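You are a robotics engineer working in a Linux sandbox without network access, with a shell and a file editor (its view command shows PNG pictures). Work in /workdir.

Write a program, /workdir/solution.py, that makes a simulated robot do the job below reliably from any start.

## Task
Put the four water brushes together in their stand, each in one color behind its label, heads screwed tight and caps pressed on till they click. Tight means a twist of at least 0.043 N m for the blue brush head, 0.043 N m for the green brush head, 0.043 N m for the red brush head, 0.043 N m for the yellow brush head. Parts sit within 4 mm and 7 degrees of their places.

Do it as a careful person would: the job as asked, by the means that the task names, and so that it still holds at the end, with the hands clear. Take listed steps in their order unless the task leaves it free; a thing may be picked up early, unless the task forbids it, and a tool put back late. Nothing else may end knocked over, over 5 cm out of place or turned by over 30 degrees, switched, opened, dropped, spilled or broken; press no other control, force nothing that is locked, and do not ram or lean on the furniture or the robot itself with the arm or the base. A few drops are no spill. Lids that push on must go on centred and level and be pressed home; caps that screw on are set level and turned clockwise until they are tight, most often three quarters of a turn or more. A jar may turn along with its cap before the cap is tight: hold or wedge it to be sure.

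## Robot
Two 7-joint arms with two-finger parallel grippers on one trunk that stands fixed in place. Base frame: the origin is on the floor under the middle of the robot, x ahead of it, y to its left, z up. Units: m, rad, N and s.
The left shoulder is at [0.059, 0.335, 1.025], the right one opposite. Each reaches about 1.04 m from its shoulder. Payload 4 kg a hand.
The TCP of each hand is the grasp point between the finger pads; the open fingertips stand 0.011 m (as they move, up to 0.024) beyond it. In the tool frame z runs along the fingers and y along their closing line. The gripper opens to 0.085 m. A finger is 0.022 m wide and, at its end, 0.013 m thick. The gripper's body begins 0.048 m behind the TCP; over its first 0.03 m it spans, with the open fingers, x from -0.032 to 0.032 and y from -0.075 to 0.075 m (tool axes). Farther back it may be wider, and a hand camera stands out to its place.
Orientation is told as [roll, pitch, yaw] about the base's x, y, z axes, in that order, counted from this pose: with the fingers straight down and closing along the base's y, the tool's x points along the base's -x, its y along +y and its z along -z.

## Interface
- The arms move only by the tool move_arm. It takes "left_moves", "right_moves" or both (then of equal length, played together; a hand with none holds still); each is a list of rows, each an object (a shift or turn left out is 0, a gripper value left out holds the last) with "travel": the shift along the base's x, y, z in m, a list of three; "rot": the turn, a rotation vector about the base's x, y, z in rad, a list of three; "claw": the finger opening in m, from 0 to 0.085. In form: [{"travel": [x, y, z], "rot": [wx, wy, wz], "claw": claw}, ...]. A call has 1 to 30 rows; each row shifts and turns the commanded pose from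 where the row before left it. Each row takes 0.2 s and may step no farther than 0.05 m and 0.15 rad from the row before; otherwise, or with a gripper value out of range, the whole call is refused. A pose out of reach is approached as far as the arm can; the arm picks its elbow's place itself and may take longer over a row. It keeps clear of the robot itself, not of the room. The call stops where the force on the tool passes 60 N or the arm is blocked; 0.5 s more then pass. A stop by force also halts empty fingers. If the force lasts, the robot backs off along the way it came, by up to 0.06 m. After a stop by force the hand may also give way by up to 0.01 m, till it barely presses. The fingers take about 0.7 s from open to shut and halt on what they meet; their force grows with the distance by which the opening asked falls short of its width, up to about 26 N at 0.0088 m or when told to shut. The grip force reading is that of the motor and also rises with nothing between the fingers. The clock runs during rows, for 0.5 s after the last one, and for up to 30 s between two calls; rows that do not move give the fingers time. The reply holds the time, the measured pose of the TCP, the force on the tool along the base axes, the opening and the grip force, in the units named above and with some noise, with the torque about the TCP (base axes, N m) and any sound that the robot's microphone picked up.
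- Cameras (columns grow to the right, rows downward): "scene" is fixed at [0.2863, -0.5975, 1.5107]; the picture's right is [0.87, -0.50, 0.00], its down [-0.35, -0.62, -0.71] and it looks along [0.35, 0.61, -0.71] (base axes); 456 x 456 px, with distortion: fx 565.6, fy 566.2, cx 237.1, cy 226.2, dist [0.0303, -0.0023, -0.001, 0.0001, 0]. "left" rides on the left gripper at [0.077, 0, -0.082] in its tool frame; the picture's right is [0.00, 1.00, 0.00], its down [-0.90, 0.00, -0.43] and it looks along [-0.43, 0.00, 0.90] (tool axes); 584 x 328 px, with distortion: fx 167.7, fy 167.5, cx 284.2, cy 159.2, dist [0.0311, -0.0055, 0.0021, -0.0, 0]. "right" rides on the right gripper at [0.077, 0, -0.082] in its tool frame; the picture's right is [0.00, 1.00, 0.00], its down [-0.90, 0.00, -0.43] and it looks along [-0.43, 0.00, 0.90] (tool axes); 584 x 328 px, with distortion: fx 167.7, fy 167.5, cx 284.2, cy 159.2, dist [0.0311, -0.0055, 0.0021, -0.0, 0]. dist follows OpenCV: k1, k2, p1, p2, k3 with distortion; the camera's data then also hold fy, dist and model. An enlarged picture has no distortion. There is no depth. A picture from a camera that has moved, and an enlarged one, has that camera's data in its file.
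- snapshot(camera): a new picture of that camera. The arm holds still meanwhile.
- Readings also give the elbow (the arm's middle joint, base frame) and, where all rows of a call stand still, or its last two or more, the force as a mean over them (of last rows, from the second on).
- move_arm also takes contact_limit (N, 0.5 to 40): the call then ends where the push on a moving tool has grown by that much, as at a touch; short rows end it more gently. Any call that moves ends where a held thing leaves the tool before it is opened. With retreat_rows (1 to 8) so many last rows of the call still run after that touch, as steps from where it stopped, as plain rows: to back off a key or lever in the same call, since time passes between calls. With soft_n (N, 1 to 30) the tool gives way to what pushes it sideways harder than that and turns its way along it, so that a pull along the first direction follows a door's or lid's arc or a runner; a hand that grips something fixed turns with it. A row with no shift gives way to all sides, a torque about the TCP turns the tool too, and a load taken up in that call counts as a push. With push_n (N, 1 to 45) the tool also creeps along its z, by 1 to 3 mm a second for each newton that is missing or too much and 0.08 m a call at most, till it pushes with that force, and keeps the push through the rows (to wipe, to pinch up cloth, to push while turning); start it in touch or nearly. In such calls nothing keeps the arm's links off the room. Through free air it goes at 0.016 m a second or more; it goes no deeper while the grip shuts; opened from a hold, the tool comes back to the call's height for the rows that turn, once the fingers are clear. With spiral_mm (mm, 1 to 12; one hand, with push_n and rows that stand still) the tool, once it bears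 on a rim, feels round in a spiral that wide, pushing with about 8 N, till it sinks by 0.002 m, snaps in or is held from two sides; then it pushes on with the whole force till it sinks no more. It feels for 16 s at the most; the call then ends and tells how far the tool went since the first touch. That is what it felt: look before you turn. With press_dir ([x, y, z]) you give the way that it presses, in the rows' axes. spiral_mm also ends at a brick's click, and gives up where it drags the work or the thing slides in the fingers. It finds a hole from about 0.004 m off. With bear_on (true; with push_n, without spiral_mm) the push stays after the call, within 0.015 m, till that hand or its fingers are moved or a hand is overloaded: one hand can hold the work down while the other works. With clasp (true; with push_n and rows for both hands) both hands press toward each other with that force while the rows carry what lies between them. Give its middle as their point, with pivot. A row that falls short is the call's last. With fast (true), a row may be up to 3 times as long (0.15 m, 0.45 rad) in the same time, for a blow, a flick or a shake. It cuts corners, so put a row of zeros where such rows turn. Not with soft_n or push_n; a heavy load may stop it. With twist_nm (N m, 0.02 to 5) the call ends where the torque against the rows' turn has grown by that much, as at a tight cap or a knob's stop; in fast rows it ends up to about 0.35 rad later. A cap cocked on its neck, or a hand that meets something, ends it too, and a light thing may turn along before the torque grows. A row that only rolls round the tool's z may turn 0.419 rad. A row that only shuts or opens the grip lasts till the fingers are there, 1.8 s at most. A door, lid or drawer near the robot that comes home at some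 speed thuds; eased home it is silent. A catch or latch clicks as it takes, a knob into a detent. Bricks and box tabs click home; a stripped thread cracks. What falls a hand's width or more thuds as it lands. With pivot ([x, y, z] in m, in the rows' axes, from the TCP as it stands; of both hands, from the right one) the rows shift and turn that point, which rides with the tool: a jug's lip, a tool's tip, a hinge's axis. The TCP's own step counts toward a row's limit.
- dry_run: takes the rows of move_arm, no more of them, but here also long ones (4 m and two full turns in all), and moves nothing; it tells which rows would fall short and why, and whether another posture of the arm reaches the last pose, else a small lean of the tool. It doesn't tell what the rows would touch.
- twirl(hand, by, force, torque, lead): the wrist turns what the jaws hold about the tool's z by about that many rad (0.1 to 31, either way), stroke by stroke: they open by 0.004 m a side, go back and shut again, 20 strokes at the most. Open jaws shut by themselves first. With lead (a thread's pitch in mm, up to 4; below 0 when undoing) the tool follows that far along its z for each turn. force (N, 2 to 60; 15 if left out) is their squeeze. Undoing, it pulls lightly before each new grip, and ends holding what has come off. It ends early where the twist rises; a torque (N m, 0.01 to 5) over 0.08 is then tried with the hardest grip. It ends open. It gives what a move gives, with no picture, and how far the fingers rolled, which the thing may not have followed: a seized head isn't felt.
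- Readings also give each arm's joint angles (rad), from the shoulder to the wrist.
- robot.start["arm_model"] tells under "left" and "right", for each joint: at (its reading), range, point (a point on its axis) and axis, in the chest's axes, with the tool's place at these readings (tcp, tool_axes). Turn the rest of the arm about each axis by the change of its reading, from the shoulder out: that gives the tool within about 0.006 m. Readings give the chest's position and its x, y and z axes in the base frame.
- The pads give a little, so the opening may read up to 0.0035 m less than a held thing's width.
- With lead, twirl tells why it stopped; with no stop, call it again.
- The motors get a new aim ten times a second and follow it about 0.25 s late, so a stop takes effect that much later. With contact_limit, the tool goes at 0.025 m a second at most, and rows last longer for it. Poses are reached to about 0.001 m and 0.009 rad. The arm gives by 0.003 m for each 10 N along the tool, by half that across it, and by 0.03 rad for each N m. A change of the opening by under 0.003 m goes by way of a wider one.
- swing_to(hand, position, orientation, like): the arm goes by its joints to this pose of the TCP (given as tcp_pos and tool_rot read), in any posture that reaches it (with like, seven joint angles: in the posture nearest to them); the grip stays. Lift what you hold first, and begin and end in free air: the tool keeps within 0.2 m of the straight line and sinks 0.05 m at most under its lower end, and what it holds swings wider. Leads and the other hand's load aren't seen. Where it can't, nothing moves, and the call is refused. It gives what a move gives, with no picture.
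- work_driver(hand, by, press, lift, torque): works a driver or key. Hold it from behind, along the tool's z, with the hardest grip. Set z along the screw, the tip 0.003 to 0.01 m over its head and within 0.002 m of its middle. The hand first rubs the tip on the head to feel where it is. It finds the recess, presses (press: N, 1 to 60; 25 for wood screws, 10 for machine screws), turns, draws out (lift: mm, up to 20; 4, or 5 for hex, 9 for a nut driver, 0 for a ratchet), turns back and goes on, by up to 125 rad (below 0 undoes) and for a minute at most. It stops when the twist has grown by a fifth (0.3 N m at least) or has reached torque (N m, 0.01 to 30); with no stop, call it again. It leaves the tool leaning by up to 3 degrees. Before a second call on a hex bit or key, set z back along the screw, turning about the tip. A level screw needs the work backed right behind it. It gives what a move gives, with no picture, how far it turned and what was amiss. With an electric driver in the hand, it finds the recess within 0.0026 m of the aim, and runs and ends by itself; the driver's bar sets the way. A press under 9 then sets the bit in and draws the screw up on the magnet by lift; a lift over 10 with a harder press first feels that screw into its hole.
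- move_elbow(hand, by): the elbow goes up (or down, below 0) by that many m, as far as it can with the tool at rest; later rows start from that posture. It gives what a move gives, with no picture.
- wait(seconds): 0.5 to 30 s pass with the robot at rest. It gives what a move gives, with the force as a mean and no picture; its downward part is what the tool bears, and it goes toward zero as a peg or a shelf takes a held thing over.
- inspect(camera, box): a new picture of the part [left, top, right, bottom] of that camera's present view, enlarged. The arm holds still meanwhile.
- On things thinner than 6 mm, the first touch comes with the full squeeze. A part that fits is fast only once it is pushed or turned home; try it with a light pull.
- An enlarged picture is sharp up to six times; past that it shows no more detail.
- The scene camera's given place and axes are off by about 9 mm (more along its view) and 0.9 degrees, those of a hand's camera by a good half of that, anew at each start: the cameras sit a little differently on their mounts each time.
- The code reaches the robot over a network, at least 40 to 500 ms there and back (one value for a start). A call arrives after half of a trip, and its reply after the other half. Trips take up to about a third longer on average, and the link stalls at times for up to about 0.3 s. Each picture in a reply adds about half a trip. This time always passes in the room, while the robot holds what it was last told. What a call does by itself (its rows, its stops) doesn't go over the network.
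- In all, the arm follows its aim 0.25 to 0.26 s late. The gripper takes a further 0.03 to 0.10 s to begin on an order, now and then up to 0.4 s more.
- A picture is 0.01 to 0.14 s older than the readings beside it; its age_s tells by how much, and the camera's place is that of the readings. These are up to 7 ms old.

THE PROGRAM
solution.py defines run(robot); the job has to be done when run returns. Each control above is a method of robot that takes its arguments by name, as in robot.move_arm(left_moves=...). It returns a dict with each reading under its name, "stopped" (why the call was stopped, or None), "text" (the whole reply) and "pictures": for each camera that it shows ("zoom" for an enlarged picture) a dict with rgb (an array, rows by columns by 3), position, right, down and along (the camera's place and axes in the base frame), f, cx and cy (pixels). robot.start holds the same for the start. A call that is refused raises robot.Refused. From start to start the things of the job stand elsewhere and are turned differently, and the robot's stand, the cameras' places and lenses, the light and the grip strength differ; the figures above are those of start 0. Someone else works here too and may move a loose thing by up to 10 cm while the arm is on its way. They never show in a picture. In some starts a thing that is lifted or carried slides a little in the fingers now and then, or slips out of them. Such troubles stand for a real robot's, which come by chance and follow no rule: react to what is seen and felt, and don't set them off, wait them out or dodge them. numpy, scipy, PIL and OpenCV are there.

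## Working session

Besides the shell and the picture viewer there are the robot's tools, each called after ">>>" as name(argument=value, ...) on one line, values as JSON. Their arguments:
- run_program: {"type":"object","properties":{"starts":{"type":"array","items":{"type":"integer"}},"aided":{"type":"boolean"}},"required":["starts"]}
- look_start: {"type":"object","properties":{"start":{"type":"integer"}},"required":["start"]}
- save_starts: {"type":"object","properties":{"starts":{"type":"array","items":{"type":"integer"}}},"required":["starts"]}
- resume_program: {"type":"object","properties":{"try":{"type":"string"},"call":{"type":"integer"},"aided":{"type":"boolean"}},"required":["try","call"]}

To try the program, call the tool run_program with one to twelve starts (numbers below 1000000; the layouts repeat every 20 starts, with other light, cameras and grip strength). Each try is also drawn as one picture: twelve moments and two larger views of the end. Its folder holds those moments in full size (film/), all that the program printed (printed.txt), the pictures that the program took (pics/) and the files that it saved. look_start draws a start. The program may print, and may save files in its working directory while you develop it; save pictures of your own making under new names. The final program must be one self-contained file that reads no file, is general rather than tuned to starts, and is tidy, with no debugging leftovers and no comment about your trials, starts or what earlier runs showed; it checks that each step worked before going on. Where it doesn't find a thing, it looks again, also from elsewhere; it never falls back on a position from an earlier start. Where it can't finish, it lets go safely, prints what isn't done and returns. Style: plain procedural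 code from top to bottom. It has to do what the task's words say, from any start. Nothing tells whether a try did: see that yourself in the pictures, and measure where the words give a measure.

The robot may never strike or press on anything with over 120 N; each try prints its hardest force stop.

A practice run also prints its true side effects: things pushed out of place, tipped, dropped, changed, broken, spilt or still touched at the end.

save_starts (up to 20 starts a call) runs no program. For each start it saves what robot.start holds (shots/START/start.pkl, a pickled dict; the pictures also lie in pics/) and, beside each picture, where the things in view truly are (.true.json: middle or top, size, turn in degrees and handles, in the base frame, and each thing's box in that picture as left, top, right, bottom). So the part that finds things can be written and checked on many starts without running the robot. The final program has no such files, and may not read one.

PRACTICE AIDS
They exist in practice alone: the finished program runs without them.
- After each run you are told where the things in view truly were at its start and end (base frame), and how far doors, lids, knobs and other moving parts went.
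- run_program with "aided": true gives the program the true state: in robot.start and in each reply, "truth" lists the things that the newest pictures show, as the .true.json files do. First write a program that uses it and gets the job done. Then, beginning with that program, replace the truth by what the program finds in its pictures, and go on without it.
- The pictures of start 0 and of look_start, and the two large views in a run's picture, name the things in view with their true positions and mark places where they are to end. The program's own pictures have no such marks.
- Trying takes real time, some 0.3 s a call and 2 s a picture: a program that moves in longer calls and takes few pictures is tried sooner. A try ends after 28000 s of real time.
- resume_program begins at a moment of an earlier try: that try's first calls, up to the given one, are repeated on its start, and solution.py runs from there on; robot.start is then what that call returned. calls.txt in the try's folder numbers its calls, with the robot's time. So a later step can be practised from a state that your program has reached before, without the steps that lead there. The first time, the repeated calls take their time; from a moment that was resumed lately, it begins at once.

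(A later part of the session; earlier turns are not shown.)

>>> run_program(starts=[17,18,19,0,1,4,5,7,12,13,14,16], aided=true)

```text
start 17: the program ran to its end; ended at 1553 s after 789 calls; force stops 0; side effects: none; picture: runs/019_start17/film.png
truly, at the start (base frame, m): water brush stand middle [0.597, 0.098, 0.781], turned -76.0 degrees; blue brush barrel middle [0.606, 0.358, 0.782], turned -3.0 degrees; green brush barrel middle [0.498, 0.363, 0.782], turned -3.0 degrees; red brush barrel middle [0.665, 0.465, 0.782], turned -3.0 degrees; yellow brush barrel middle [0.557, 0.47, 0.782], turned -3.0 degrees; blue brush head middle [0.528, -0.17, 0.792], turned -90.0 degrees; blue brush cap middle [0.618, -0.29, 0.789], turned -90.0 degrees; green brush head middle [0.528, -0.29, 0.793], turned -90.0 degrees; green brush cap middle [0.6, -0.16, 0.789], turned 51.0 degrees; red brush head middle [0.528, -0.11, 0.795], turned -90.0 degrees; red brush cap middle [0.608, -0.22, 0.789], turned -72.0 degrees; yellow brush head middle [0.528, -0.23, 0.794], turned -90.0 degrees; yellow brush cap middle [0.618, -0.11, 0.789], turned -90.0 degrees; brush head board middle [0.578, -0.2, 0.771], turned -90.0 degrees; brush barrel board middle [0.581, 0.408, 0.768], turned -93.0 degrees; water brush leaflet middle [0.822, 0.1, 0.895], turned -90.0 degrees
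truly, at the end (base frame, m): water brush stand middle [0.597, 0.098, 0.781], turned -76.0 degrees; blue brush barrel middle [0.583, 0.188, 0.817], turned 102.0 degrees; green brush barrel middle [0.598, 0.13, 0.817], turned 102.0 degrees; red brush barrel middle [0.613, 0.072, 0.817], turned 102.0 degrees; yellow brush barrel middle [0.627, 0.013, 0.817], turned 102.0 degrees; blue brush head middle [0.583, 0.188, 0.878], turned -128.0 degrees; blue brush cap middle [0.583, 0.188, 0.897], turned 14.0 degrees; green brush head middle [0.598, 0.13, 0.88], turned 42.0 degrees; green brush cap middle [0.598, 0.13, 0.897], turned 26.0 degrees; red brush head middle [0.613, 0.072, 0.881], turned 21.0 degrees; red brush cap middle [0.613, 0.072, 0.897], turned 36.0 degrees; yellow brush head middle [0.627, 0.013, 0.881], turned 163.0 degrees; yellow brush cap middle [0.627, 0.013, 0.897], turned 75.0 degrees; brush barrel board middle [0.581, 0.408, 0.768], turned -93.0 degrees; brush head board middle [0.577, -0.201, 0.771], turned -90.0 degrees; empty half pan middle [0.795, -0.385, 0.767], turned -108.0 degrees
truly, parts that move: watercolour set lid turns from 0 (shut) to 184 (open) degrees: -0 at the start, -0 to -0 on the way, -0 at the end
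[1552.5] All four brushes are together.

start 18: the program ran to its end; ended at 1360 s after 729 calls; force stops 0; side effects: none; picture: runs/019_start18/film.png
truly, at the start (base frame, m): water brush stand middle [0.559, -0.001, 0.781], turned 111.0 degrees; blue brush barrel middle [0.601, 0.253, 0.782], turned -1.0 degrees; green brush barrel middle [0.493, 0.254, 0.782], turned -1.0 degrees; red brush barrel middle [0.656, 0.362, 0.782], turned -1.0 degrees; yellow brush barrel middle [0.548, 0.364, 0.782], turned -1.0 degrees; blue brush head middle [0.528, -0.27, 0.792], turned -90.0 degrees; blue brush cap middle [0.618, -0.39, 0.789], turned -90.0 degrees; green brush head middle [0.514, -0.388, 0.793], turned -134.0 degrees; green brush cap middle [0.618, -0.27, 0.789], turned -90.0 degrees; red brush head middle [0.528, -0.21, 0.795], turned -90.0 degrees; red brush cap middle [0.602, -0.331, 0.789], turned -3.0 degrees; yellow brush head middle [0.528, -0.33, 0.794], turned -90.0 degrees; yellow brush cap middle [0.608, -0.195, 0.789], turned -66.0 degrees; brush head board middle [0.578, -0.3, 0.771], turned -90.0 degrees; brush barrel board middle [0.574, 0.302, 0.768], turned -91.0 degrees
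truly, at the end (base frame, m): water brush stand middle [0.559, -0.001, 0.781], turned 111.0 degrees; blue brush barrel middle [0.584, -0.088, 0.817], turned 108.0 degrees; green brush barrel middle [0.563, -0.032, 0.817], turned 110.0 degrees; red brush barrel middle [0.541, 0.024, 0.817], turned 108.0 degrees; yellow brush barrel middle [0.52, 0.08, 0.817], turned 109.0 degrees; blue brush head middle [0.584, -0.088, 0.878], turned 158.0 degrees; blue brush cap middle [0.584, -0.088, 0.897], turned 81.0 degrees; green brush head middle [0.563, -0.032, 0.88], turned 76.0 degrees; green brush cap middle [0.563, -0.032, 0.897], turned -58.0 degrees; red brush head middle [0.541, 0.024, 0.881], turned -5.0 degrees; red brush cap middle [0.541, 0.024, 0.897], turned -81.0 degrees; yellow brush head middle [0.52, 0.08, 0.881], turned 178.0 degrees; yellow brush cap middle [0.52, 0.08, 0.897], turned -95.0 degrees; brush barrel board middle [0.574, 0.302, 0.768], turned -91.0 degrees; brush head board middle [0.578, -0.3, 0.771], turned -90.0 degrees; empty half pan middle [0.795, -0.485, 0.767], turned -108.0 degrees
truly, parts that move: watercolour set lid turns from 0 (shut) to 184 (open) degrees: -0 at the start, -0 to -0 on the way, -0 at the end
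[1359.6] All four brushes are together.

start 19: the program ran to its end; ended at 1388 s after 823 calls; force stops 0; side effects: none; picture: runs/019_start19/film.png
truly, at the start (base frame, m): water brush stand middle [0.513, -0.017, 0.781], turned -92.0 degrees; blue brush barrel middle [0.506, 0.233, 0.782], turned -1.0 degrees; green brush barrel middle [0.398, 0.235, 0.782], turned -1.0 degrees; red brush barrel middle [0.561, 0.343, 0.782], turned -1.0 degrees; yellow brush barrel middle [0.453, 0.344, 0.782], turned -1.0 degrees; blue brush head middle [0.407, -0.296, 0.792], turned 44.0 degrees; blue brush cap middle [0.503, -0.42, 0.789], turned -88.0 degrees; green brush head middle [0.431, -0.421, 0.793], turned -84.0 degrees; green brush cap middle [0.508, -0.292, 0.789], turned -84.0 degrees; red brush head middle [0.412, -0.242, 0.795], turned -84.0 degrees; red brush cap middle [0.514, -0.352, 0.789], turned -84.0 degrees; yellow brush head middle [0.425, -0.361, 0.794], turned -84.0 degrees; yellow brush cap middle [0.502, -0.233, 0.789], turned -84.0 degrees; brush head board middle [0.471, -0.326, 0.771], turned -84.0 degrees; empty half pan middle [0.695, -0.485, 0.767], turned -108.0 degrees; watercolour set lid middle [0.734, -0.375, 0.779], turned to -0.0 degrees (shut 0.0, open 184.0)
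truly, at the end (base frame, m): water brush stand middle [0.513, -0.017, 0.781], turned -92.0 degrees; blue brush barrel middle [0.524, 0.073, 0.817], turned 86.0 degrees; green brush barrel middle [0.522, 0.013, 0.817], turned 86.0 degrees; red brush barrel middle [0.52, -0.047, 0.817], turned 86.0 degrees; yellow brush barrel middle [0.518, -0.107, 0.817], turned 86.0 degrees; blue brush head middle [0.524, 0.073, 0.878], turned 150.0 degrees; blue brush cap middle [0.524, 0.073, 0.897], turned 81.0 degrees; green brush head middle [0.522, 0.013, 0.88], turned 162.0 degrees; green brush cap middle [0.522, 0.013, 0.897], turned -6.0 degrees; red brush head middle [0.52, -0.047, 0.881], turned 42.0 degrees; red brush cap middle [0.52, -0.047, 0.897], turned -136.0 degrees; yellow brush head middle [0.518, -0.107, 0.881], turned -19.0 degrees; yellow brush cap middle [0.518, -0.107, 0.897], turned 70.0 degrees; brush head board middle [0.471, -0.326, 0.771], turned -84.0 degrees; brush barrel board middle [0.479, 0.283, 0.768], turned -91.0 degrees; empty half pan middle [0.695, -0.485, 0.767], turned -108.0 degrees
truly, parts that move: watercolour set lid turns from 0 (shut) to 184 (open) degrees: -0 at the start, -0 to -0 on the way, -0 at the end
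[ 391.7] blue barrel: the stand has shifted
[1387.6] All four brushes are together.

start 0: the program ran to its end; ended at 1692 s after 907 calls; force stops 0; side effects: none; picture: runs/019_start0/film.png
truly, at the start (base frame, m): water brush stand middle [0.628, 0.061, 0.781], turned 107.0 degrees; blue brush barrel middle [0.649, 0.319, 0.782], turned -3.0 degrees; green brush barrel middle [0.541, 0.324, 0.782], turned -3.0 degrees; red brush barrel middle [0.708, 0.426, 0.782], turned -3.0 degrees; yellow brush barrel middle [0.6, 0.431, 0.782], turned -3.0 degrees; blue brush head middle [0.578, -0.22, 0.792], turned -90.0 degrees; blue brush cap middle [0.663, -0.324, 0.789], turned 8.0 degrees; green brush head middle [0.578, -0.34, 0.793], turned -90.0 degrees; green brush cap middle [0.668, -0.22, 0.789], turned -90.0 degrees; red brush head middle [0.578, -0.16, 0.795], turned -90.0 degrees; red brush cap middle [0.668, -0.28, 0.789], turned -90.0 degrees; yellow brush head middle [0.584, -0.296, 0.794], turned -77.0 degrees; yellow brush cap middle [0.668, -0.16, 0.789], turned -90.0 degrees; brush barrel board middle [0.624, 0.369, 0.768], turned -93.0 degrees; brush head board middle [0.628, -0.25, 0.771], turned -90.0 degrees; water brush leaflet middle [0.872, 0.05, 0.895], turned -90.0 degrees
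truly, at the end (base frame, m): water brush stand middle [0.629, 0.062, 0.781], turned 107.0 degrees; blue brush barrel middle [0.647, -0.027, 0.817], turned 104.0 degrees; green brush barrel middle [0.63, 0.031, 0.817], turned 105.0 degrees; red brush barrel middle [0.613, 0.088, 0.817], turned -76.0 degrees; yellow brush barrel middle [0.596, 0.146, 0.817], turned 105.0 degrees; blue brush head middle [0.647, -0.027, 0.878], turned 155.0 degrees; blue brush cap middle [0.647, -0.027, 0.897], turned -106.0 degrees; green brush head middle [0.63, 0.031, 0.88], turned -43.0 degrees; green brush cap middle [0.63, 0.031, 0.897], turned -33.0 degrees; red brush head middle [0.613, 0.088, 0.881], turned -26.0 degrees; red brush cap middle [0.613, 0.088, 0.897], turned -43.0 degrees; yellow brush head middle [0.596, 0.146, 0.881], turned -65.0 degrees; yellow brush cap middle [0.596, 0.146, 0.897], turned 27.0 degrees; brush barrel board middle [0.626, 0.368, 0.768], turned -93.0 degrees; brush head board middle [0.628, -0.25, 0.771], turned -90.0 degrees; empty half pan middle [0.845, -0.435, 0.767], turned -108.0 degrees
truly, parts that move: watercolour set lid turns from 0 (shut) to 184 (open) degrees: -0 at the start, -0 to -0 on the way, -0 at the end
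[ 308.3] red barrel: it left the fingers
[ 407.5] red barrel: it was laid down for a better grip
[ 448.4] red barrel: it left the fingers
[ 497.4] red barrel: it was laid down for a better grip
[ 631.0] yellow barrel: it does not go home
[1597.2] blue cap: it left the fingers
[1691.4] All four brushes are together.

start 1: the program ran to its end; ended at 1309 s after 738 calls; force stops 0; side effects: none; picture: runs/019_start1/film.png
truly, at the start (base frame, m): water brush stand middle [0.625, -0.061, 0.781], turned -95.0 degrees; blue brush barrel middle [0.603, 0.182, 0.782], turned -3.0 degrees; green brush barrel middle [0.495, 0.187, 0.782], turned -3.0 degrees; red brush barrel middle [0.662, 0.289, 0.782], turned -3.0 degrees; yellow brush barrel middle [0.554, 0.294, 0.782], turned -3.0 degrees; blue brush head middle [0.514, -0.341, 0.792], turned 70.0 degrees; blue brush cap middle [0.594, -0.455, 0.789], turned -18.0 degrees; green brush head middle [0.522, -0.452, 0.793], turned -90.0 degrees; green brush cap middle [0.612, -0.333, 0.789], turned -90.0 degrees; red brush head middle [0.523, -0.272, 0.795], turned -90.0 degrees; red brush cap middle [0.612, -0.393, 0.789], turned -90.0 degrees; yellow brush head middle [0.522, -0.392, 0.794], turned -90.0 degrees; yellow brush cap middle [0.613, -0.273, 0.789], turned -90.0 degrees; brush barrel board middle [0.578, 0.232, 0.768], turned -93.0 degrees; brush head board middle [0.572, -0.362, 0.771], turned -90.0 degrees; water brush leaflet middle [0.822, -0.05, 0.895], turned -90.0 degrees
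truly, at the end (base frame, m): water brush stand middle [0.625, -0.062, 0.781], turned -95.0 degrees; blue brush barrel middle [0.64, 0.028, 0.817], turned 83.0 degrees; green brush barrel middle [0.635, -0.032, 0.817], turned 83.0 degrees; red brush barrel middle [0.631, -0.092, 0.817], turned 84.0 degrees; yellow brush barrel middle [0.625, -0.152, 0.817], turned 84.0 degrees; blue brush head middle [0.64, 0.028, 0.878], turned -88.0 degrees; blue brush cap middle [0.64, 0.028, 0.897], turned 7.0 degrees; green brush head middle [0.635, -0.032, 0.88], turned -78.0 degrees; green brush cap middle [0.635, -0.032, 0.897], turned 86.0 degrees; red brush head middle [0.631, -0.092, 0.881], turned 66.0 degrees; red brush cap middle [0.631, -0.092, 0.897], turned -166.0 degrees; yellow brush head middle [0.625, -0.152, 0.881], turned 153.0 degrees; yellow brush cap middle [0.625, -0.152, 0.897], turned 64.0 degrees; brush head board middle [0.573, -0.363, 0.771], turned -90.0 degrees; brush barrel board middle [0.578, 0.232, 0.768], turned -93.0 degrees; empty half pan middle [0.795, -0.535, 0.767], turned -108.0 degrees
truly, parts that move: watercolour set lid turns from 0 (shut) to 184 (open) degrees: -0 at the start, -0 to -0 on the way, -0 at the end
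[1308.5] All four brushes are together.

start 4: the program ran to its end; ended at 1400 s after 771 calls; force stops 0; side effects: none; picture: runs/019_start4/film.png
truly, at the start (base frame, m): water brush stand middle [0.567, 0.012, 0.781], turned -86.0 degrees; blue brush barrel middle [0.605, 0.251, 0.782], turned 0.0 degrees; green brush barrel middle [0.497, 0.251, 0.782], turned 0.0 degrees; red brush barrel middle [0.659, 0.361, 0.782], turned 0.0 degrees; yellow brush barrel middle [0.551, 0.361, 0.782], turned 0.0 degrees; blue brush head middle [0.528, -0.27, 0.792], turned -90.0 degrees; blue brush cap middle [0.63, -0.384, 0.789], turned -57.0 degrees; green brush head middle [0.528, -0.39, 0.793], turned -90.0 degrees; green brush cap middle [0.629, -0.258, 0.789], turned -44.0 degrees; red brush head middle [0.528, -0.21, 0.795], turned -90.0 degrees; red brush cap middle [0.618, -0.33, 0.789], turned -90.0 degrees; yellow brush head middle [0.515, -0.334, 0.794], turned 29.0 degrees; yellow brush cap middle [0.618, -0.21, 0.789], turned -90.0 degrees; brush head board middle [0.578, -0.3, 0.771], turned -90.0 degrees; brush barrel board middle [0.578, 0.3, 0.768], turned -90.0 degrees; water brush leaflet middle [0.822, 0.0, 0.895], turned -90.0 degrees
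truly, at the end (base frame, m): water brush stand middle [0.567, 0.012, 0.781], turned -86.0 degrees; blue brush barrel middle [0.569, 0.102, 0.817], turned 92.0 degrees; green brush barrel middle [0.573, 0.042, 0.817], turned 91.0 degrees; red brush barrel middle [0.577, -0.018, 0.817], turned 92.0 degrees; yellow brush barrel middle [0.581, -0.077, 0.817], turned 92.0 degrees; blue brush head middle [0.569, 0.102, 0.878], turned 80.0 degrees; blue brush cap middle [0.569, 0.102, 0.897], turned -143.0 degrees; green brush head middle [0.573, 0.042, 0.88], turned 121.0 degrees; green brush cap middle [0.573, 0.042, 0.897], turned -140.0 degrees; red brush head middle [0.577, -0.018, 0.881], turned 44.0 degrees; red brush cap middle [0.577, -0.018, 0.897], turned -166.0 degrees; yellow brush head middle [0.581, -0.077, 0.881], turned 91.0 degrees; yellow brush cap middle [0.581, -0.077, 0.897], turned 73.0 degrees; brush head board middle [0.577, -0.3, 0.771], turned -90.0 degrees; brush barrel board middle [0.578, 0.3, 0.768], turned -90.0 degrees; empty half pan middle [0.795, -0.485, 0.767], turned -108.0 degrees
truly, parts that move: watercolour set lid turns from 0 (shut) to 184 (open) degrees: -0 at the start, -0 to -0 on the way, -0 at the end
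[1400.1] All four brushes are together.

start 5: the program ran to its end; ended at 2061 s after 1101 calls; force stops 0; side effects: none; picture: runs/019_start5/film.png
truly, at the start (base frame, m): water brush stand middle [0.691, -0.005, 0.781], turned -79.0 degrees; blue brush barrel middle [0.699, 0.242, 0.782], turned -1.0 degrees; green brush barrel middle [0.591, 0.243, 0.782], turned -1.0 degrees; red brush barrel middle [0.754, 0.351, 0.782], turned -1.0 degrees; yellow brush barrel middle [0.646, 0.352, 0.782], turned -1.0 degrees; blue brush head middle [0.628, -0.27, 0.792], turned -90.0 degrees; blue brush cap middle [0.732, -0.384, 0.789], turned -47.0 degrees; green brush head middle [0.62, -0.382, 0.793], turned 77.0 degrees; green brush cap middle [0.718, -0.27, 0.789], turned -90.0 degrees; red brush head middle [0.64, -0.201, 0.795], turned -123.0 degrees; red brush cap middle [0.718, -0.33, 0.789], turned -90.0 degrees; yellow brush head middle [0.628, -0.33, 0.794], turned -90.0 degrees; yellow brush cap middle [0.718, -0.21, 0.789], turned -90.0 degrees; brush head board middle [0.678, -0.3, 0.771], turned -90.0 degrees; brush barrel board middle [0.672, 0.291, 0.768], turned -91.0 degrees
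truly, at the end (base frame, m): water brush stand middle [0.691, -0.005, 0.781], turned -79.0 degrees; blue brush barrel middle [0.681, 0.085, 0.817], turned 99.0 degrees; green brush barrel middle [0.693, 0.025, 0.817], turned 100.0 degrees; red brush barrel middle [0.705, -0.033, 0.817], turned 99.0 degrees; yellow brush barrel middle [0.717, -0.092, 0.817], turned 99.0 degrees; blue brush head middle [0.681, 0.085, 0.878], turned -131.0 degrees; blue brush cap middle [0.681, 0.085, 0.897], turned 5.0 degrees; green brush head middle [0.693, 0.025, 0.88], turned 36.0 degrees; green brush cap middle [0.693, 0.025, 0.897], turned -128.0 degrees; red brush head middle [0.705, -0.033, 0.881], turned -75.0 degrees; red brush cap middle [0.705, -0.033, 0.897], turned -8.0 degrees; yellow brush head middle [0.717, -0.092, 0.881], turned 119.0 degrees; yellow brush cap middle [0.717, -0.092, 0.897], turned -58.0 degrees; brush barrel board middle [0.664, 0.291, 0.768], turned -89.0 degrees; brush head board middle [0.677, -0.3, 0.771], turned -90.0 degrees
truly, parts that move: watercolour set lid turns from 0 (shut) to 184 (open) degrees: -0 at the start, -0 to -0 on the way, -0 at the end
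[ 358.3] green barrel: it does not go home
[ 461.2] blue barrel: the fingers did not get hold of it
[ 523.5] blue barrel: it was laid down for a better grip
[ 579.4] blue barrel: the fingers did not get hold of it
[ 657.4] blue barrel: it was laid down for a better grip
[ 755.6] blue barrel: it was laid down for a better grip
[2061.2] All four brushes are together.

start 7: the program ran to its end; ended at 1661 s after 922 calls; force stops 0; side effects: none; picture: runs/019_start7/film.png
truly, at the start (base frame, m): water brush stand middle [0.466, -0.039, 0.781], turned -94.0 degrees; blue brush barrel middle [0.487, 0.198, 0.782], turned 1.0 degrees; green brush barrel middle [0.379, 0.196, 0.782], turned 1.0 degrees; red brush barrel middle [0.539, 0.309, 0.782], turned 1.0 degrees; yellow brush barrel middle [0.431, 0.307, 0.782], turned 1.0 degrees; blue brush head middle [0.429, -0.332, 0.792], turned -93.0 degrees; blue brush cap middle [0.514, -0.456, 0.789], turned -93.0 degrees; green brush head middle [0.424, -0.452, 0.793], turned -93.0 degrees; green brush cap middle [0.519, -0.336, 0.789], turned -93.0 degrees; red brush head middle [0.437, -0.262, 0.795], turned 91.0 degrees; red brush cap middle [0.516, -0.396, 0.789], turned -93.0 degrees; yellow brush head middle [0.427, -0.392, 0.794], turned -93.0 degrees; yellow brush cap middle [0.522, -0.276, 0.789], turned -93.0 degrees; brush head board middle [0.478, -0.365, 0.771], turned -93.0 degrees; brush barrel board middle [0.459, 0.246, 0.768], turned -89.0 degrees; water brush leaflet middle [0.722, -0.05, 0.895], turned -90.0 degrees
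truly, at the end (base frame, m): water brush stand middle [0.466, -0.039, 0.781], turned -94.0 degrees; blue brush barrel middle [0.48, 0.05, 0.817], turned -97.0 degrees; green brush barrel middle [0.475, -0.01, 0.817], turned 84.0 degrees; red brush barrel middle [0.472, -0.069, 0.817], turned 84.0 degrees; yellow brush barrel middle [0.468, -0.13, 0.817], turned 84.0 degrees; blue brush head middle [0.48, 0.05, 0.878], turned 16.0 degrees; blue brush cap middle [0.48, 0.05, 0.897], turned 82.0 degrees; green brush head middle [0.475, -0.01, 0.88], turned 159.0 degrees; green brush cap middle [0.475, -0.01, 0.897], turned -104.0 degrees; red brush head middle [0.472, -0.069, 0.881], turned 163.0 degrees; red brush cap middle [0.472, -0.069, 0.897], turned -176.0 degrees; yellow brush head middle [0.468, -0.13, 0.881], turned 140.0 degrees; yellow brush cap middle [0.468, -0.13, 0.897], turned 43.0 degrees; brush head board middle [0.477, -0.364, 0.771], turned -93.0 degrees; brush barrel board middle [0.459, 0.246, 0.768], turned -89.0 degrees; watercolour set lid middle [0.735, -0.425, 0.779], turned to -0.0 degrees (shut 0.0, open 184.0)
truly, parts that move: watercolour set lid turns from 0 (shut) to 184 (open) degrees: -0 at the start, -0 to -0 on the way, -0 at the end
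[ 190.2] yellow barrel: it left the fingers
[ 380.1] green barrel: the stand has shifted
[ 455.1] blue barrel: it left the fingers
[ 478.2] blue barrel: the left camera finds no place to look from
[1388.1] green cap: it left the fingers
[1430.2] green cap: it left the fingers
[1660.8] All four brushes are together.

start 12: the program ran to its end; ended at 1824 s after 1046 calls; force stops 0; side effects: brushes head blue is still touched; picture: runs/019_start12/film.png
truly, at the start (base frame, m): water brush stand middle [0.56, -0.045, 0.781], turned -98.0 degrees; blue brush barrel middle [0.6, 0.214, 0.782], turned -3.0 degrees; green brush barrel middle [0.492, 0.22, 0.782], turned -3.0 degrees; red brush barrel middle [0.66, 0.321, 0.782], turned -3.0 degrees; yellow brush barrel middle [0.552, 0.327, 0.782], turned -3.0 degrees; blue brush head middle [0.538, -0.32, 0.792], turned 148.0 degrees; blue brush cap middle [0.613, -0.434, 0.789], turned -89.0 degrees; green brush head middle [0.523, -0.436, 0.793], turned -89.0 degrees; green brush cap middle [0.611, -0.314, 0.789], turned -89.0 degrees; red brush head middle [0.519, -0.256, 0.795], turned -89.0 degrees; red brush cap middle [0.612, -0.374, 0.789], turned -89.0 degrees; yellow brush head middle [0.522, -0.376, 0.794], turned -89.0 degrees; yellow brush cap middle [0.626, -0.247, 0.789], turned -143.0 degrees; brush head board middle [0.571, -0.345, 0.771], turned -89.0 degrees; brush barrel board middle [0.576, 0.264, 0.768], turned -93.0 degrees; water brush leaflet middle [0.822, -0.05, 0.895], turned -90.0 degrees
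truly, at the end (base frame, m): water brush stand middle [0.561, -0.045, 0.781], turned -98.0 degrees; blue brush barrel middle [0.58, -0.344, 0.813], turned -149.0 degrees; green brush barrel middle [0.573, -0.017, 0.817], turned 79.0 degrees; red brush barrel middle [0.564, -0.076, 0.817], turned 80.0 degrees; yellow brush barrel middle [0.556, -0.136, 0.817], turned 80.0 degrees; blue brush head middle [0.584, -0.34, 0.88], turned 147.0 degrees; blue brush cap middle [0.614, -0.435, 0.789], turned -89.0 degrees; green brush head middle [0.573, -0.017, 0.88], turned 161.0 degrees; green brush cap middle [0.573, -0.017, 0.897], turned 82.0 degrees; red brush head middle [0.564, -0.076, 0.881], turned 61.0 degrees; red brush cap middle [0.564, -0.076, 0.897], turned 173.0 degrees; yellow brush head middle [0.556, -0.136, 0.881], turned 162.0 degrees; yellow brush cap middle [0.556, -0.136, 0.897], turned 30.0 degrees; brush head board middle [0.572, -0.346, 0.771], turned -89.0 degrees; brush barrel board middle [0.576, 0.264, 0.768], turned -93.0 degrees; watercolour set lid middle [0.834, -0.425, 0.779], turned to -0.0 degrees (shut 0.0, open 184.0)
truly, parts that move: watercolour set lid turns from 0 (shut) to 184 (open) degrees: -0 at the start, -0 to -0 on the way, -0 at the end
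[ 178.0] yellow barrel: it does not go home
[ 382.7] green barrel: it does not go home
[ 464.6] blue barrel: the fingers did not get hold of it
[ 508.6] blue barrel: it was laid down for a better grip
[ 553.8] blue barrel: the fingers did not get hold of it
[ 601.5] blue barrel: it was laid down for a better grip
[ 676.5] blue barrel: the fingers did not get hold of it
[ 728.6] blue barrel: it was laid down for a better grip
[ 762.0] blue barrel: the fingers did not get hold of it
[ 810.6] blue barrel: it was laid down for a better grip
[ 856.9] blue barrel: the fingers did not get hold of it
[ 905.3] blue barrel: it was laid down for a better grip
[1448.2] green cap: the head is not to be made out
[1772.5] blue head: it did not go into its place
[1796.5] blue head: the part under it is missing
[1815.1] Stopping: stopped in row 1 (right hand): the force on the tool changed by as much as was asked; the commanded pose now lies on the row's line, as far along as the tool got
[1823.5] The right hand stays where it is: stopped in row 1 (right hand): the force on the tool changed by as much as was asked; the commanded pose now lies on the row's line, as far along as the tool got
[1823.5] Not done: blue barrel, blue head, blue cap

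start 13: the program ran to its end; ended at 1610 s after 893 calls; force stops 0; side effects: none; picture: runs/019_start13/film.png
truly, at the start (base frame, m): water brush stand middle [0.567, 0.002, 0.781], turned -89.0 degrees; blue brush barrel middle [0.563, 0.271, 0.782], turned 1.0 degrees; green brush barrel middle [0.455, 0.268, 0.782], turned 1.0 degrees; red brush barrel middle [0.615, 0.382, 0.782], turned 1.0 degrees; yellow brush barrel middle [0.507, 0.38, 0.782], turned 1.0 degrees; blue brush head middle [0.463, -0.31, 0.792], turned 101.0 degrees; blue brush cap middle [0.565, -0.42, 0.789], turned -92.0 degrees; green brush head middle [0.475, -0.417, 0.793], turned -92.0 degrees; green brush cap middle [0.568, -0.3, 0.789], turned -92.0 degrees; red brush head middle [0.48, -0.237, 0.795], turned -92.0 degrees; red brush cap middle [0.563, -0.344, 0.789], turned 11.0 degrees; yellow brush head middle [0.477, -0.357, 0.794], turned -92.0 degrees; yellow brush cap middle [0.57, -0.24, 0.789], turned -92.0 degrees; brush head board middle [0.527, -0.329, 0.771], turned -92.0 degrees; watercolour set lid middle [0.784, -0.375, 0.779], turned to -0.0 degrees (shut 0.0, open 184.0); pocket watercolour set middle [0.785, -0.375, 0.768], turned -86.0 degrees
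truly, at the end (base frame, m): water brush stand middle [0.566, 0.002, 0.781], turned -89.0 degrees; blue brush barrel middle [0.573, 0.092, 0.817], turned 89.0 degrees; green brush barrel middle [0.574, 0.032, 0.817], turned 88.0 degrees; red brush barrel middle [0.575, -0.028, 0.817], turned 89.0 degrees; yellow brush barrel middle [0.575, -0.088, 0.817], turned 89.0 degrees; blue brush head middle [0.573, 0.092, 0.878], turned 170.0 degrees; blue brush cap middle [0.573, 0.092, 0.897], turned -152.0 degrees; green brush head middle [0.574, 0.032, 0.88], turned -42.0 degrees; green brush cap middle [0.574, 0.032, 0.897], turned -170.0 degrees; red brush head middle [0.575, -0.028, 0.881], turned 48.0 degrees; red brush cap middle [0.575, -0.028, 0.897], turned -47.0 degrees; yellow brush head middle [0.575, -0.088, 0.881], turned 78.0 degrees; yellow brush cap middle [0.575, -0.088, 0.897], turned 67.0 degrees; brush head board middle [0.527, -0.329, 0.771], turned -92.0 degrees; brush barrel board middle [0.535, 0.319, 0.768], turned -89.0 degrees; empty half pan middle [0.745, -0.485, 0.767], turned -108.0 degrees
truly, parts that move: watercolour set lid turns from 0 (shut) to 184 (open) degrees: -0 at the start, -0 to -0 on the way, -0 at the end
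[ 341.7] green barrel: it was laid down for a better grip
[ 380.1] green barrel: it was laid down for a better grip
[ 440.5] green barrel: it is not to be made out
[ 507.3] green barrel: the stand has shifted
[ 550.9] green barrel: it does not go home
[1609.9] All four brushes are together.

start 14: the program ran to its end; ended at 1656 s after 836 calls; force stops 0; side effects: none; picture: runs/019_start14/film.png
truly, at the start (base frame, m): water brush stand middle [0.564, 0.009, 0.781], turned -91.0 degrees; blue brush barrel middle [0.609, 0.272, 0.782], turned -1.0 degrees; green brush barrel middle [0.501, 0.273, 0.782], turned -1.0 degrees; red brush barrel middle [0.664, 0.382, 0.782], turned -1.0 degrees; yellow brush barrel middle [0.556, 0.383, 0.782], turned -1.0 degrees; blue brush head middle [0.53, -0.259, 0.792], turned -91.0 degrees; blue brush cap middle [0.617, -0.381, 0.789], turned -91.0 degrees; green brush head middle [0.527, -0.379, 0.793], turned -91.0 degrees; green brush cap middle [0.62, -0.261, 0.789], turned -91.0 degrees; red brush head middle [0.531, -0.199, 0.795], turned -91.0 degrees; red brush cap middle [0.619, -0.321, 0.789], turned -91.0 degrees; yellow brush head middle [0.516, -0.3, 0.794], turned 84.0 degrees; yellow brush cap middle [0.621, -0.201, 0.789], turned -91.0 degrees; brush barrel board middle [0.582, 0.322, 0.768], turned -91.0 degrees; brush head board middle [0.579, -0.29, 0.771], turned -91.0 degrees
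truly, at the end (base frame, m): water brush stand middle [0.564, 0.009, 0.781], turned -91.0 degrees; blue brush barrel middle [0.574, 0.099, 0.817], turned 87.0 degrees; green brush barrel middle [0.573, 0.039, 0.817], turned 87.0 degrees; red brush barrel middle [0.571, -0.022, 0.817], turned 87.0 degrees; yellow brush barrel middle [0.571, -0.081, 0.817], turned 86.0 degrees; blue brush head middle [0.574, 0.099, 0.878], turned 5.0 degrees; blue brush cap middle [0.574, 0.099, 0.897], turned 97.0 degrees; green brush head middle [0.573, 0.039, 0.88], turned 105.0 degrees; green brush cap middle [0.573, 0.039, 0.897], turned -172.0 degrees; red brush head middle [0.571, -0.022, 0.881], turned 46.0 degrees; red brush cap middle [0.571, -0.022, 0.897], turned -168.0 degrees; yellow brush head middle [0.571, -0.081, 0.881], turned -8.0 degrees; yellow brush cap middle [0.571, -0.081, 0.897], turned 67.0 degrees; brush barrel board middle [0.582, 0.322, 0.768], turned -91.0 degrees; brush head board middle [0.579, -0.29, 0.771], turned -92.0 degrees; empty half pan middle [0.795, -0.485, 0.767], turned -108.0 degrees
truly, parts that move: watercolour set lid turns from 0 (shut) to 184 (open) degrees: -0 at the start, -0 to -0 on the way, -0 at the end
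[ 290.5] red barrel: the stand has shifted
[ 305.6] red barrel: the stand has shifted
[ 739.2] green head: the barrel is not to be made out
[1142.4] yellow head: it left the fingers
[1225.0] yellow head: it needs another grip to be turned
[1656.0] All four brushes are together.

start 16: the program ran to its end; ended at 1453 s after 746 calls; force stops 0; side effects: none; picture: runs/019_start16/film.png
truly, at the start (base frame, m): water brush stand middle [0.612, -0.057, 0.781], turned -87.0 degrees; blue brush barrel middle [0.599, 0.211, 0.782], turned 0.0 degrees; green brush barrel middle [0.491, 0.211, 0.782], turned 0.0 degrees; red brush barrel middle [0.653, 0.321, 0.782], turned 0.0 degrees; yellow brush barrel middle [0.545, 0.321, 0.782], turned 0.0 degrees; blue brush head middle [0.528, -0.309, 0.792], turned -33.0 degrees; blue brush cap middle [0.618, -0.44, 0.789], turned -90.0 degrees; green brush head middle [0.528, -0.44, 0.793], turned -90.0 degrees; green brush cap middle [0.634, -0.303, 0.789], turned 56.0 degrees; red brush head middle [0.528, -0.26, 0.795], turned -90.0 degrees; red brush cap middle [0.628, -0.386, 0.789], turned -117.0 degrees; yellow brush head middle [0.528, -0.38, 0.794], turned -90.0 degrees; yellow brush cap middle [0.618, -0.26, 0.789], turned -90.0 degrees; brush head board middle [0.578, -0.35, 0.771], turned -90.0 degrees; brush barrel board middle [0.572, 0.26, 0.768], turned -90.0 degrees; water brush leaflet middle [0.822, -0.05, 0.895], turned -90.0 degrees
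truly, at the end (base frame, m): water brush stand middle [0.612, -0.057, 0.781], turned -87.0 degrees; blue brush barrel middle [0.616, 0.033, 0.817], turned 90.0 degrees; green brush barrel middle [0.619, -0.027, 0.817], turned 90.0 degrees; red brush barrel middle [0.621, -0.087, 0.817], turned 91.0 degrees; yellow brush barrel middle [0.624, -0.147, 0.817], turned 90.0 degrees; blue brush head middle [0.616, 0.033, 0.878], turned 137.0 degrees; blue brush cap middle [0.616, 0.033, 0.897], turned 112.0 degrees; green brush head middle [0.619, -0.027, 0.88], turned -60.0 degrees; green brush cap middle [0.619, -0.027, 0.897], turned -29.0 degrees; red brush head middle [0.621, -0.087, 0.881], turned 51.0 degrees; red brush cap middle [0.622, -0.087, 0.897], turned 146.0 degrees; yellow brush head middle [0.624, -0.147, 0.881], turned 160.0 degrees; yellow brush cap middle [0.624, -0.147, 0.897], turned 62.0 degrees; brush head board middle [0.578, -0.35, 0.771], turned -90.0 degrees; brush barrel board middle [0.572, 0.26, 0.768], turned -90.0 degrees; empty half pan middle [0.795, -0.535, 0.767], turned -108.0 degrees
truly, parts that move: watercolour set lid turns from 0 (shut) to 184 (open) degrees: -0 at the start, -0 to -0 on the way, -0 at the end
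[1452.6] All four brushes are together.
```

```bash
cd /workdir; cat lg.sh tl.sh; W=330 ./tl.sh 019_start12 120 215
```

```text
#!/bin/bash
# lg.sh run [pattern] : the notes of a run's log
grep -v "move_arm\|swing_to \[\| wait \|inspect" runs/$1/log.txt | cut -c1-${W:-200}
#!/bin/bash
# tl.sh run t0 t1
awk -v a=$2 -v b=$3 '{t=$0; if (t ~ /^\[/) {sub(/^\[ */,"",t); T=t+0}; if (T>=a && T<=b) print}' runs/$1/log.txt | sed "s/move_arm //; s/'//g; s/  */ /g" | cut -c1-${W:-230}
[ 122.8] 61 swing_to [travel, swing] left 0 {} p [0.5474 0.135 0.9205] yaw 90 tilt 7 F [0.5, 0.2, -0.6] M [0.02, 0.0, -0.01] w 0.0336 j [0.7, 0.5, -0.0, 2.1, 1.5, 0.6, -0.6] 
[ 126.2] 62 swing_to [travel, swing] left 0 {} p [ 0.4953 -0.1189 0.9247] yaw -30 tilt 60 F [-0.1, 0.1, 0.3] M [-0.02, -0.03, -0.02] w 0.0336 j [1.0, 0.6, -0.0, 2.1, 2.5, 0.7, 0.3] 
[ 127.3] 63 wait [picture, picture] left 0 {seconds: 0.5} p [ 0.4955 -0.1186 0.9249] yaw -30 tilt 60 F [0.3, 0.4, -0.3] M [-0.01, 0.02, 0.01] w 0.0336 j [1.0, 0.6, -0.0, 2.1, 2.5, 0.7, 0.3] 
[ 127.3] 64 inspect [picture, picture] left {camera: left, box: [214, 6, 465, 146]} 
[ 127.3] VIEW v017_check_stack_left skew [0.5, -0.7, -0.4]
[ 127.3] # fit_stand (0.1s) (True, [0.93], [562.7, -44.6, 802.1], -98.47, [0.56, -0.045, 0.781], -98.0)
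[ 127.3] # locate (0.1s) (cap, yellow, 1, rel, [0.0, 0.0, 0.0], lean, [0.0, 0.0], score 0.00)
[ 127.3] # locate (0.1s) (head, yellow, 1, rel, [2.3, -0.8, 14.2], lean, [-0.6, -1.1], score 0.02)
[ 127.3] # locate (0.1s) (barrel, yellow, 1, rel, [-0.1, 0.0, 6.1], lean, [0.0, 0.1], score 0.00)
[ 130.1] 65 swing_to [travel, swing] left 0 {} p [0.5849 0.1591 0.9163] yaw 2 tilt 50 F [0.1, 0.5, 1.4] M [0.02, 0.0, 0.02] w 0.0336 j [0.6, 0.5, 0.0, 2.2, 2.1, 0.5, 0.6] 
[ 132.0] 66 swing_to [travel, swing] left 0 {} p [0.5347 0.3844 0.9076] yaw 30 tilt 40 F [0.1, 1.0, 0.1] M [-0.02, 0.01, -0.02] w 0.0336 j [0.2, 0.4, 0.0, 2.3, 1.7, 0.4, 0.9] 
[ 133.0] 67 wait [picture, picture] left 0 {seconds: 0.5} p [0.535 0.3841 0.9075] yaw 30 tilt 40 F [-0.1, 0.3, 0.8] M [0.0, 0.02, -0.01] w 0.0336 j [0.2, 0.4, 0.0, 2.3, 1.7, 0.4, 0.9] 
[ 133.0] 68 inspect [picture, picture] left {camera: left, box: [26, 0, 321, 166]} 
[ 133.0] VIEW v018_examine_left skew [0.5, -1.2, -0.8]
[ 133.0] # spot_parts (0.3s) r 0.080
 barrel yellow mid [552.1, 326.5, 782.5] axis [-0.06, -1.0, 0.0] floor 8.0 score 0.96 true ([0.552, 0.327, 0.782], [0.776, 0.789], 90, -3.0)
[ 134.5] 69 wait [picture, picture] left 0 {seconds: 0.5} p [0.535 0.3841 0.9076] yaw 30 tilt 40 F [0.0, 0.4, 0.7] M [-0.02, 0.01, -0.02] w 0.0336 j [0.2, 0.4, 0.0, 2.3, 1.7, 0.4, 0.9] 
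[ 134.5] 70 inspect [picture, picture] left {camera: left, box: [78, 0, 308, 129]} 
[ 134.5] VIEW v019_examine_left skew [0.4, -1.2, -0.8]
[ 134.5] # spot_parts (0.5s) r 0.020
 barrel yellow mid [552.1, 326.5, 782.5] axis [-0.06, -1.0, 0.0] floor 8.0 score 0.95 true ([0.552, 0.327, 0.782], [0.776, 0.789], 90, -3.0)
[ 134.5] # choose_grip (0.1s) (left, tried, 0, ([551.7, 319.7, 782.6], yaw, 87, tilt, 35, at, 51.8, open, 33.0, makeshift, False, peg, 0.0, room, 24.3))
[ 135.9] 71 [hover_over, set_opening] left 1 {} p [0.535 0.3841 0.9076] yaw 30 tilt 40 F [0.4, -0.4, -0.7] M [0.01, 0.02, -0.03] w 0.0336 j [0.2, 0.4, 0.0, 2.3, 1.7, 0.4, 0.9] 
[ 139.8] 72 swing_to [travel, swing] left 0 {} p [0.5511 0.3111 0.8595] yaw 87 tilt 35 F [-0.9, -0.4, 0.5] M [0.02, -0.05, 0.02] w 0.0336 j [0.4, 0.8, -0.0, 1.6, 0.6, 1.1, 0.9] 
[ 140.7] 73 [hover_over, travel] left 1 {contact_limit: 6} p [0.5512 0.3112 0.8497] yaw 87 tilt 35 F [0.0, 0.5, -0.7] M [0.01, 0.02, 0.02] w 0.0336 j [0.4, 0.8, 0.0, 1.6, 0.7, 1.1, 0.8] 
[ 141.8] 74 wait [picture, picture] left 0 {seconds: 0.5} p [0.5513 0.3112 0.85 ] yaw 87 tilt 35 F [0.0, 0.6, 0.6] M [-0.01, -0.01, 0.04] w 0.0336 j [0.4, 0.8, 0.0, 1.6, 0.7, 1.1, 0.8] 
[ 141.8] 75 inspect [picture, picture] left {camera: left, box: [181, 89, 389, 205]} 
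[ 141.8] VIEW v020_approach_left skew [0.5, -1.6, -0.6]
[ 141.8] # still_there (0.0s) (True, share 0.96)
[ 141.8] # fit_either_way (0.2s) (shift, [0.2, 0.0, 0.0], barrel yellow mid [552.2, 326.6, 782.5] axis [-0.06, -1.0, 0.0] floor 8.0 score 0.94 true ([0.552, 0.327, 0.782], [0.776, 0.789], 90, -3.0))
[ 144.8] 76 [fetch, close_on] left 6 {contact_limit: 4} p [0.5515 0.3108 0.7949] yaw 87 tilt 35 F [0.3, -0.3, -0.6] M [0.03, -0.01, -0.02] w 0.0336 j [0.4, 0.9, 0.0, 1.6, 0.7, 1.0, 0.8] 
[ 145.9] 77 [close_on, set_opening] left 1 {} p [0.5514 0.3105 0.796 ] yaw 87 tilt 35 F [-1.0, -0.9, 0.9] M [-0.05, -0.02, 0.02] w 0.0182 j [0.4, 0.9, 0.0, 1.6, 0.7, 1.0, 0.8] 
[ 147.3] 78 [mount, fetch] left 4 {} p [0.5518 0.3097 0.8266] yaw 87 tilt 35 F [0.3, 0.3, 0.6] M [0.0, -0.02, 0.02] w 0.0182 j [0.4, 0.8, 0.0, 1.6, 0.7, 1.1, 0.8] 
[ 151.8] 79 swing_to [travel, swing] right 0 {} p [ 0.5952 -0.2217 0.8945] yaw 60 tilt 60 F [0.0, -0.3, -0.3] M [0.0, 0.0, -0.02] w 0.033 j [-0.3, 0.7, -0.0, 2.0, -1.5, 1.0, -0.5] 
[ 153.0] 80 [aim, travel] left 3 {} p [0.551 0.3095 0.8975] yaw 87 tilt 35 F [-0.3, -0.7, 0.1] M [0.04, -0.03, -0.03] w 0.0182 j [0.4, 0.7, -0.0, 1.5, 0.6, 1.2, 0.9] 
[ 157.3] 81 swing_to [travel, swing] left 0 {} p [0.5496 0.1621 0.9012] yaw -249 tilt 17 F [1.1, 0.1, -0.1] M [-0.03, 0.0, 0.02] w 0.0182 j [0.8, 0.7, 0.0, 1.7, 0.9, 1.1, -0.2] 
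[ 161.2] 82 swing_to [travel, swing] left 0 {} p [0.5468 0.015 0.9031] yaw -200 tilt -27 F [-0.1, -0.3, -0.7] M [-0.01, 0.0, 0.01] w 0.0182 j [1.0, 0.7, 0.0, 1.7, 1.2, 0.9, -1.3] 
[ 164.8] 83 swing_to [travel, swing] left 0 {} p [ 0.5442 -0.1325 0.9049] yaw -189 tilt -55 F [0.5, 0.1, -1.0] M [0.0, -0.04, 0.02] w 0.0182 j [1.1, 0.8, -0.0, 1.7, 1.6, 0.7, -2.3] 
[ 166.7] 84 [aim, travel] left 2 {contact_limit: 6} p [ 0.5441 -0.1317 0.8765] yaw -189 tilt -55 F [-0.8, -0.3, -0.2] M [-0.03, 0.03, 0.0] w 0.0182 j [1.1, 0.8, 0.0, 1.7, 1.7, 0.7, -2.4] 
[ 167.7] 85 wait [picture, picture] left 0 {seconds: 0.5} p [ 0.5439 -0.1319 0.8774] yaw -188 tilt -55 F [0.1, 0.1, -0.4] M [-0.04, -0.03, 0.03] w 0.0182 j [1.1, 0.8, 0.0, 1.7, 1.7, 0.7, -2.4] 
[ 167.7] 86 inspect [picture, picture] right {camera: right, box: [299, 77, 489, 184]} 
[ 167.7] VIEW v021_aim_right skew [0.4, -0.0, 0.0]
[ 167.7] # fit_stand (0.1s) (True, [0.55, 0.51], [561.3, -44.0, 802.1], -97.49, [0.56, -0.045, 0.781], -98.0)
[ 169.0] 87 wait [picture, picture] right 0 {seconds: 0.5} p [ 0.5952 -0.2217 0.8948] yaw 60 tilt 60 F [0.8, -0.5, -0.2] M [0.01, 0.02, 0.03] w 0.033 j [-0.3, 0.7, -0.0, 2.0, -1.5, 1.0, -0.5] 
[ 169.0] 88 inspect [picture, picture] left {camera: left, box: [214, 159, 350, 235]} 
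[ 169.0] VIEW v022_measure_grip_left skew [0.1, -1.3, -0.1]
[ 169.0] # measure_grip barrel yellow shift [-0.3, 0.1, 0.3] turn -0.4 score 0.76 0.79 bottom [556.4, -133.8, 816.6] true ([0.557, -0.134, 0.861], [0.816, 0.906], 0, 79.0)
[ 170.2] 89 [mount, aim] left 2 {contact_limit: 4} p [ 0.5442 -0.1321 0.8652] yaw -188 tilt -55 F [-0.9, -0.2, -0.7] M [0.03, -0.02, 0.0] w 0.0182 j [1.1, 0.8, 0.0, 1.7, 1.7, 0.7, -2.4] 
[ 170.2] # aim (0.5s) (mouth, [556.5, -134.1, 802.1], bottom-mouth, [0.2, 0.1, 2.3], yaws, 172, 172)
[ 171.4] 90 [mount, enter] left 7 {contact_limit: 4} p [ 0.5436 -0.1327 0.8607] yaw -188 tilt -55 F [-0.9, -0.7, 0.9] M [0.0, 0.06, -0.01] w 0.0182 j [1.1, 0.8, 0.0, 1.7, 1.7, 0.7, -2.4] STOP stopped in row 3 (left hand): the force on the tool changed by as much as was asked; the commanded pose now lies on the rows line, as far 
[ 173.9] 91 [enter, press] left 10 {push_n: 4} p [ 0.543 -0.1334 0.8567] yaw -189 tilt -55 F [-2.2, -0.3, -0.9] M [-0.01, 0.12, -0.01] w 0.0182 j [1.1, 0.9, 0.0, 1.7, 1.7, 0.7, -2.4] 
[ 173.9] # press (0.0s) [-1.0, -1.1, 23.9]
[ 173.9] # enter (0.0s) [-1.0, -1.1, -6.2]
[ 175.9] 92 [press_home, press] left 7 {push_n: 5} p [ 0.5432 -0.1335 0.8484] yaw -189 tilt -55 F [-3.4, 0.7, 0.6] M [-0.03, 0.14, -0.01] w 0.0182 j [1.1, 0.9, 0.0, 1.7, 1.8, 0.7, -2.5] 
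[ 175.9] # press (0.0s) [-0.8, -1.3, 15.6]
[ 176.9] 93 [let_go, set_opening] left 1 {} p [ 0.5441 -0.1329 0.8474] yaw -188 tilt -55 F [-0.8, 0.3, 0.7] M [-0.01, 0.01, -0.02] w 0.0335 j [1.1, 0.9, 0.0, 1.7, 1.8, 0.7, -2.5] 
[ 178.0] 94 [mount, let_go] left 3 {} p [ 0.5452 -0.1338 0.9045] yaw -188 tilt -55 F [0.5, -0.6, -0.6] M [0.02, 0.04, 0.01] w 0.0335 j [1.1, 0.8, -0.0, 1.7, 1.6, 0.7, -2.3] 
[ 178.0] >> yellow barrel: it does not go home
[ 178.0] === MOUNT barrel yellow 1
[ 180.3] 95 swing_to [travel, swing] right 0 {} p [ 0.583 -0.2052 0.9658] yaw 60 tilt 50 F [-0.1, 0.4, 0.2] M [-0.02, 0.01, 0.02] w 0.033 j [-0.2, 0.5, 0.0, 1.9, -1.2, 0.9, -1.0] 
[ 181.4] 96 wait [picture, picture] right 0 {seconds: 0.5} p [ 0.5829 -0.2053 0.9653] yaw 60 tilt 50 F [0.2, 0.1, -0.7] M [0.01, 0.04, -0.01] w 0.033 j [-0.2, 0.5, 0.0, 1.9, -1.2, 0.9, -1.0] 
[ 181.4] 97 inspect [picture, picture] right {camera: right, box: [238, 29, 478, 164]} 
[ 181.4] VIEW v023_check_stack_right skew [0.7, -0.2, 0.2]
[ 181.4] # fit_stand (0.1s) (True, [0.83], [561.1, -45.2, 802.1], -98.02, [0.56, -0.045, 0.781], -98.0)
[ 181.4] # locate (0.1s) (cap, yellow, 1, rel, [0.0, 0.0, 0.0], lean, [0.0, 0.0], score 0.00)
[ 181.4] # locate (0.1s) (head, yellow, 1, rel, [-0.3, -1.0, -1.7], lean, [-0.5, 0.3], score 0.04)
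[ 181.4] # locate (0.1s) (barrel, yellow, 1, rel, [1.3, 0.4, 1.5], lean, [-0.0, -1.0], score 0.83)
[ 185.4] 98 [withdraw, travel] right 1 {} p [ 0.5833 -0.2039 0.9774] yaw 60 tilt 50 F [-0.1, 0.8, -0.5] M [-0.01, -0.02, 0.02] w 0.033 j [-0.2, 0.5, 0.0, 1.9, -1.2, 0.9, -1.0] 
[ 192.5] 99 swing_to [travel, swing] right 0 {} p [ 0.4598 -0.3802 0.9806] yaw -120 tilt -0 F [-0.4, 0.1, 0.3] M [0.02, -0.03, 0.04] w 0.033 j [-0.1, 0.3, -0.0, 1.7, 0.0, 1.1, 1.2] 
[ 193.9] 100 [look, travel] left 3 {} p [ 0.5442 -0.1326 0.9749] yaw -188 tilt -55 F [0.3, -0.1, -0.2] M [0.03, -0.01, 0.0] w 0.0335 j [1.0, 0.6, -0.1, 1.7, 1.5, 0.7, -2.0] 
[ 197.3] 101 swing_to [travel, swing] left 0 {} p [0.5047 0.0583 0.8733] yaw -148 tilt -23 F [-0.1, -0.6, 0.2] M [0.01, 0.01, 0.0] w 0.0335 j [0.8, 0.6, 0.0, 1.7, 0.5, 0.8, -1.7] 
[ 200.6] 102 swing_to [travel, swing] left 0 {} p [0.4268 0.0378 0.8697] yaw -119 tilt 17 F [0.0, -0.6, 0.4] M [0.01, -0.02, 0.01] w 0.0335 j [0.5, 0.6, -0.0, 1.6, -0.4, 1.0, -1.3] 
[ 203.9] 103 swing_to [travel, swing] left 0 {} p [ 0.5362 -0.0248 1.0148] yaw -90 tilt 60 F [-0.7, -0.3, -0.8] M [0.01, -0.02, -0.01] w 0.0335 j [0.2, 0.6, 0.0, 1.7, -1.2, 1.1, -1.0] 
[ 208.8] 104 [look, travel] left 6 {contact_limit: 6} p [ 0.5359 -0.0239 0.9054] yaw -90 tilt 60 F [0.2, 0.5, 0.4] M [-0.03, -0.01, 0.02] w 0.0335 j [0.1, 0.8, -0.0, 1.7, -1.4, 1.0, -0.7] 
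[ 209.9] 105 wait [picture, picture] left 0 {seconds: 0.5} p [ 0.536 -0.0238 0.9056] yaw -90 tilt 60 F [0.4, -0.6, 0.1] M [0.0, 0.0, 0.0] w 0.0335 j [0.1, 0.8, -0.0, 1.7, -1.4, 1.0, -0.7] 
[ 209.9] 106 inspect [picture, picture] left {camera: left, box: [185, 58, 386, 171]} 
[ 209.9] VIEW v024_take_hold_left skew [0.7, -0.6, -0.7]
[ 209.9] # fit_stand (0.1s) (True, [0.71, 0.93], [561.3, -45.9, 802.1], -98.16, [0.56, -0.045, 0.781], -98.0)
[ 209.9] # locate (0.2s) (barrel, yellow, 2, rel, [-1.0, 0.5, 0.5], lean, [-0.1, -0.1], score 0.79)
[ 211.1] 107 [hover_over, set_opening] right 1 {} p [ 0.4597 -0.3801 0.9805] yaw -120 tilt -0 F [0.9, 0.7, 0.3] M [0.01, -0.02, -0.02] w 0.033 j [-0.1, 0.3, -0.0, 1.7, 0.0, 1.1, 1.2] 
```

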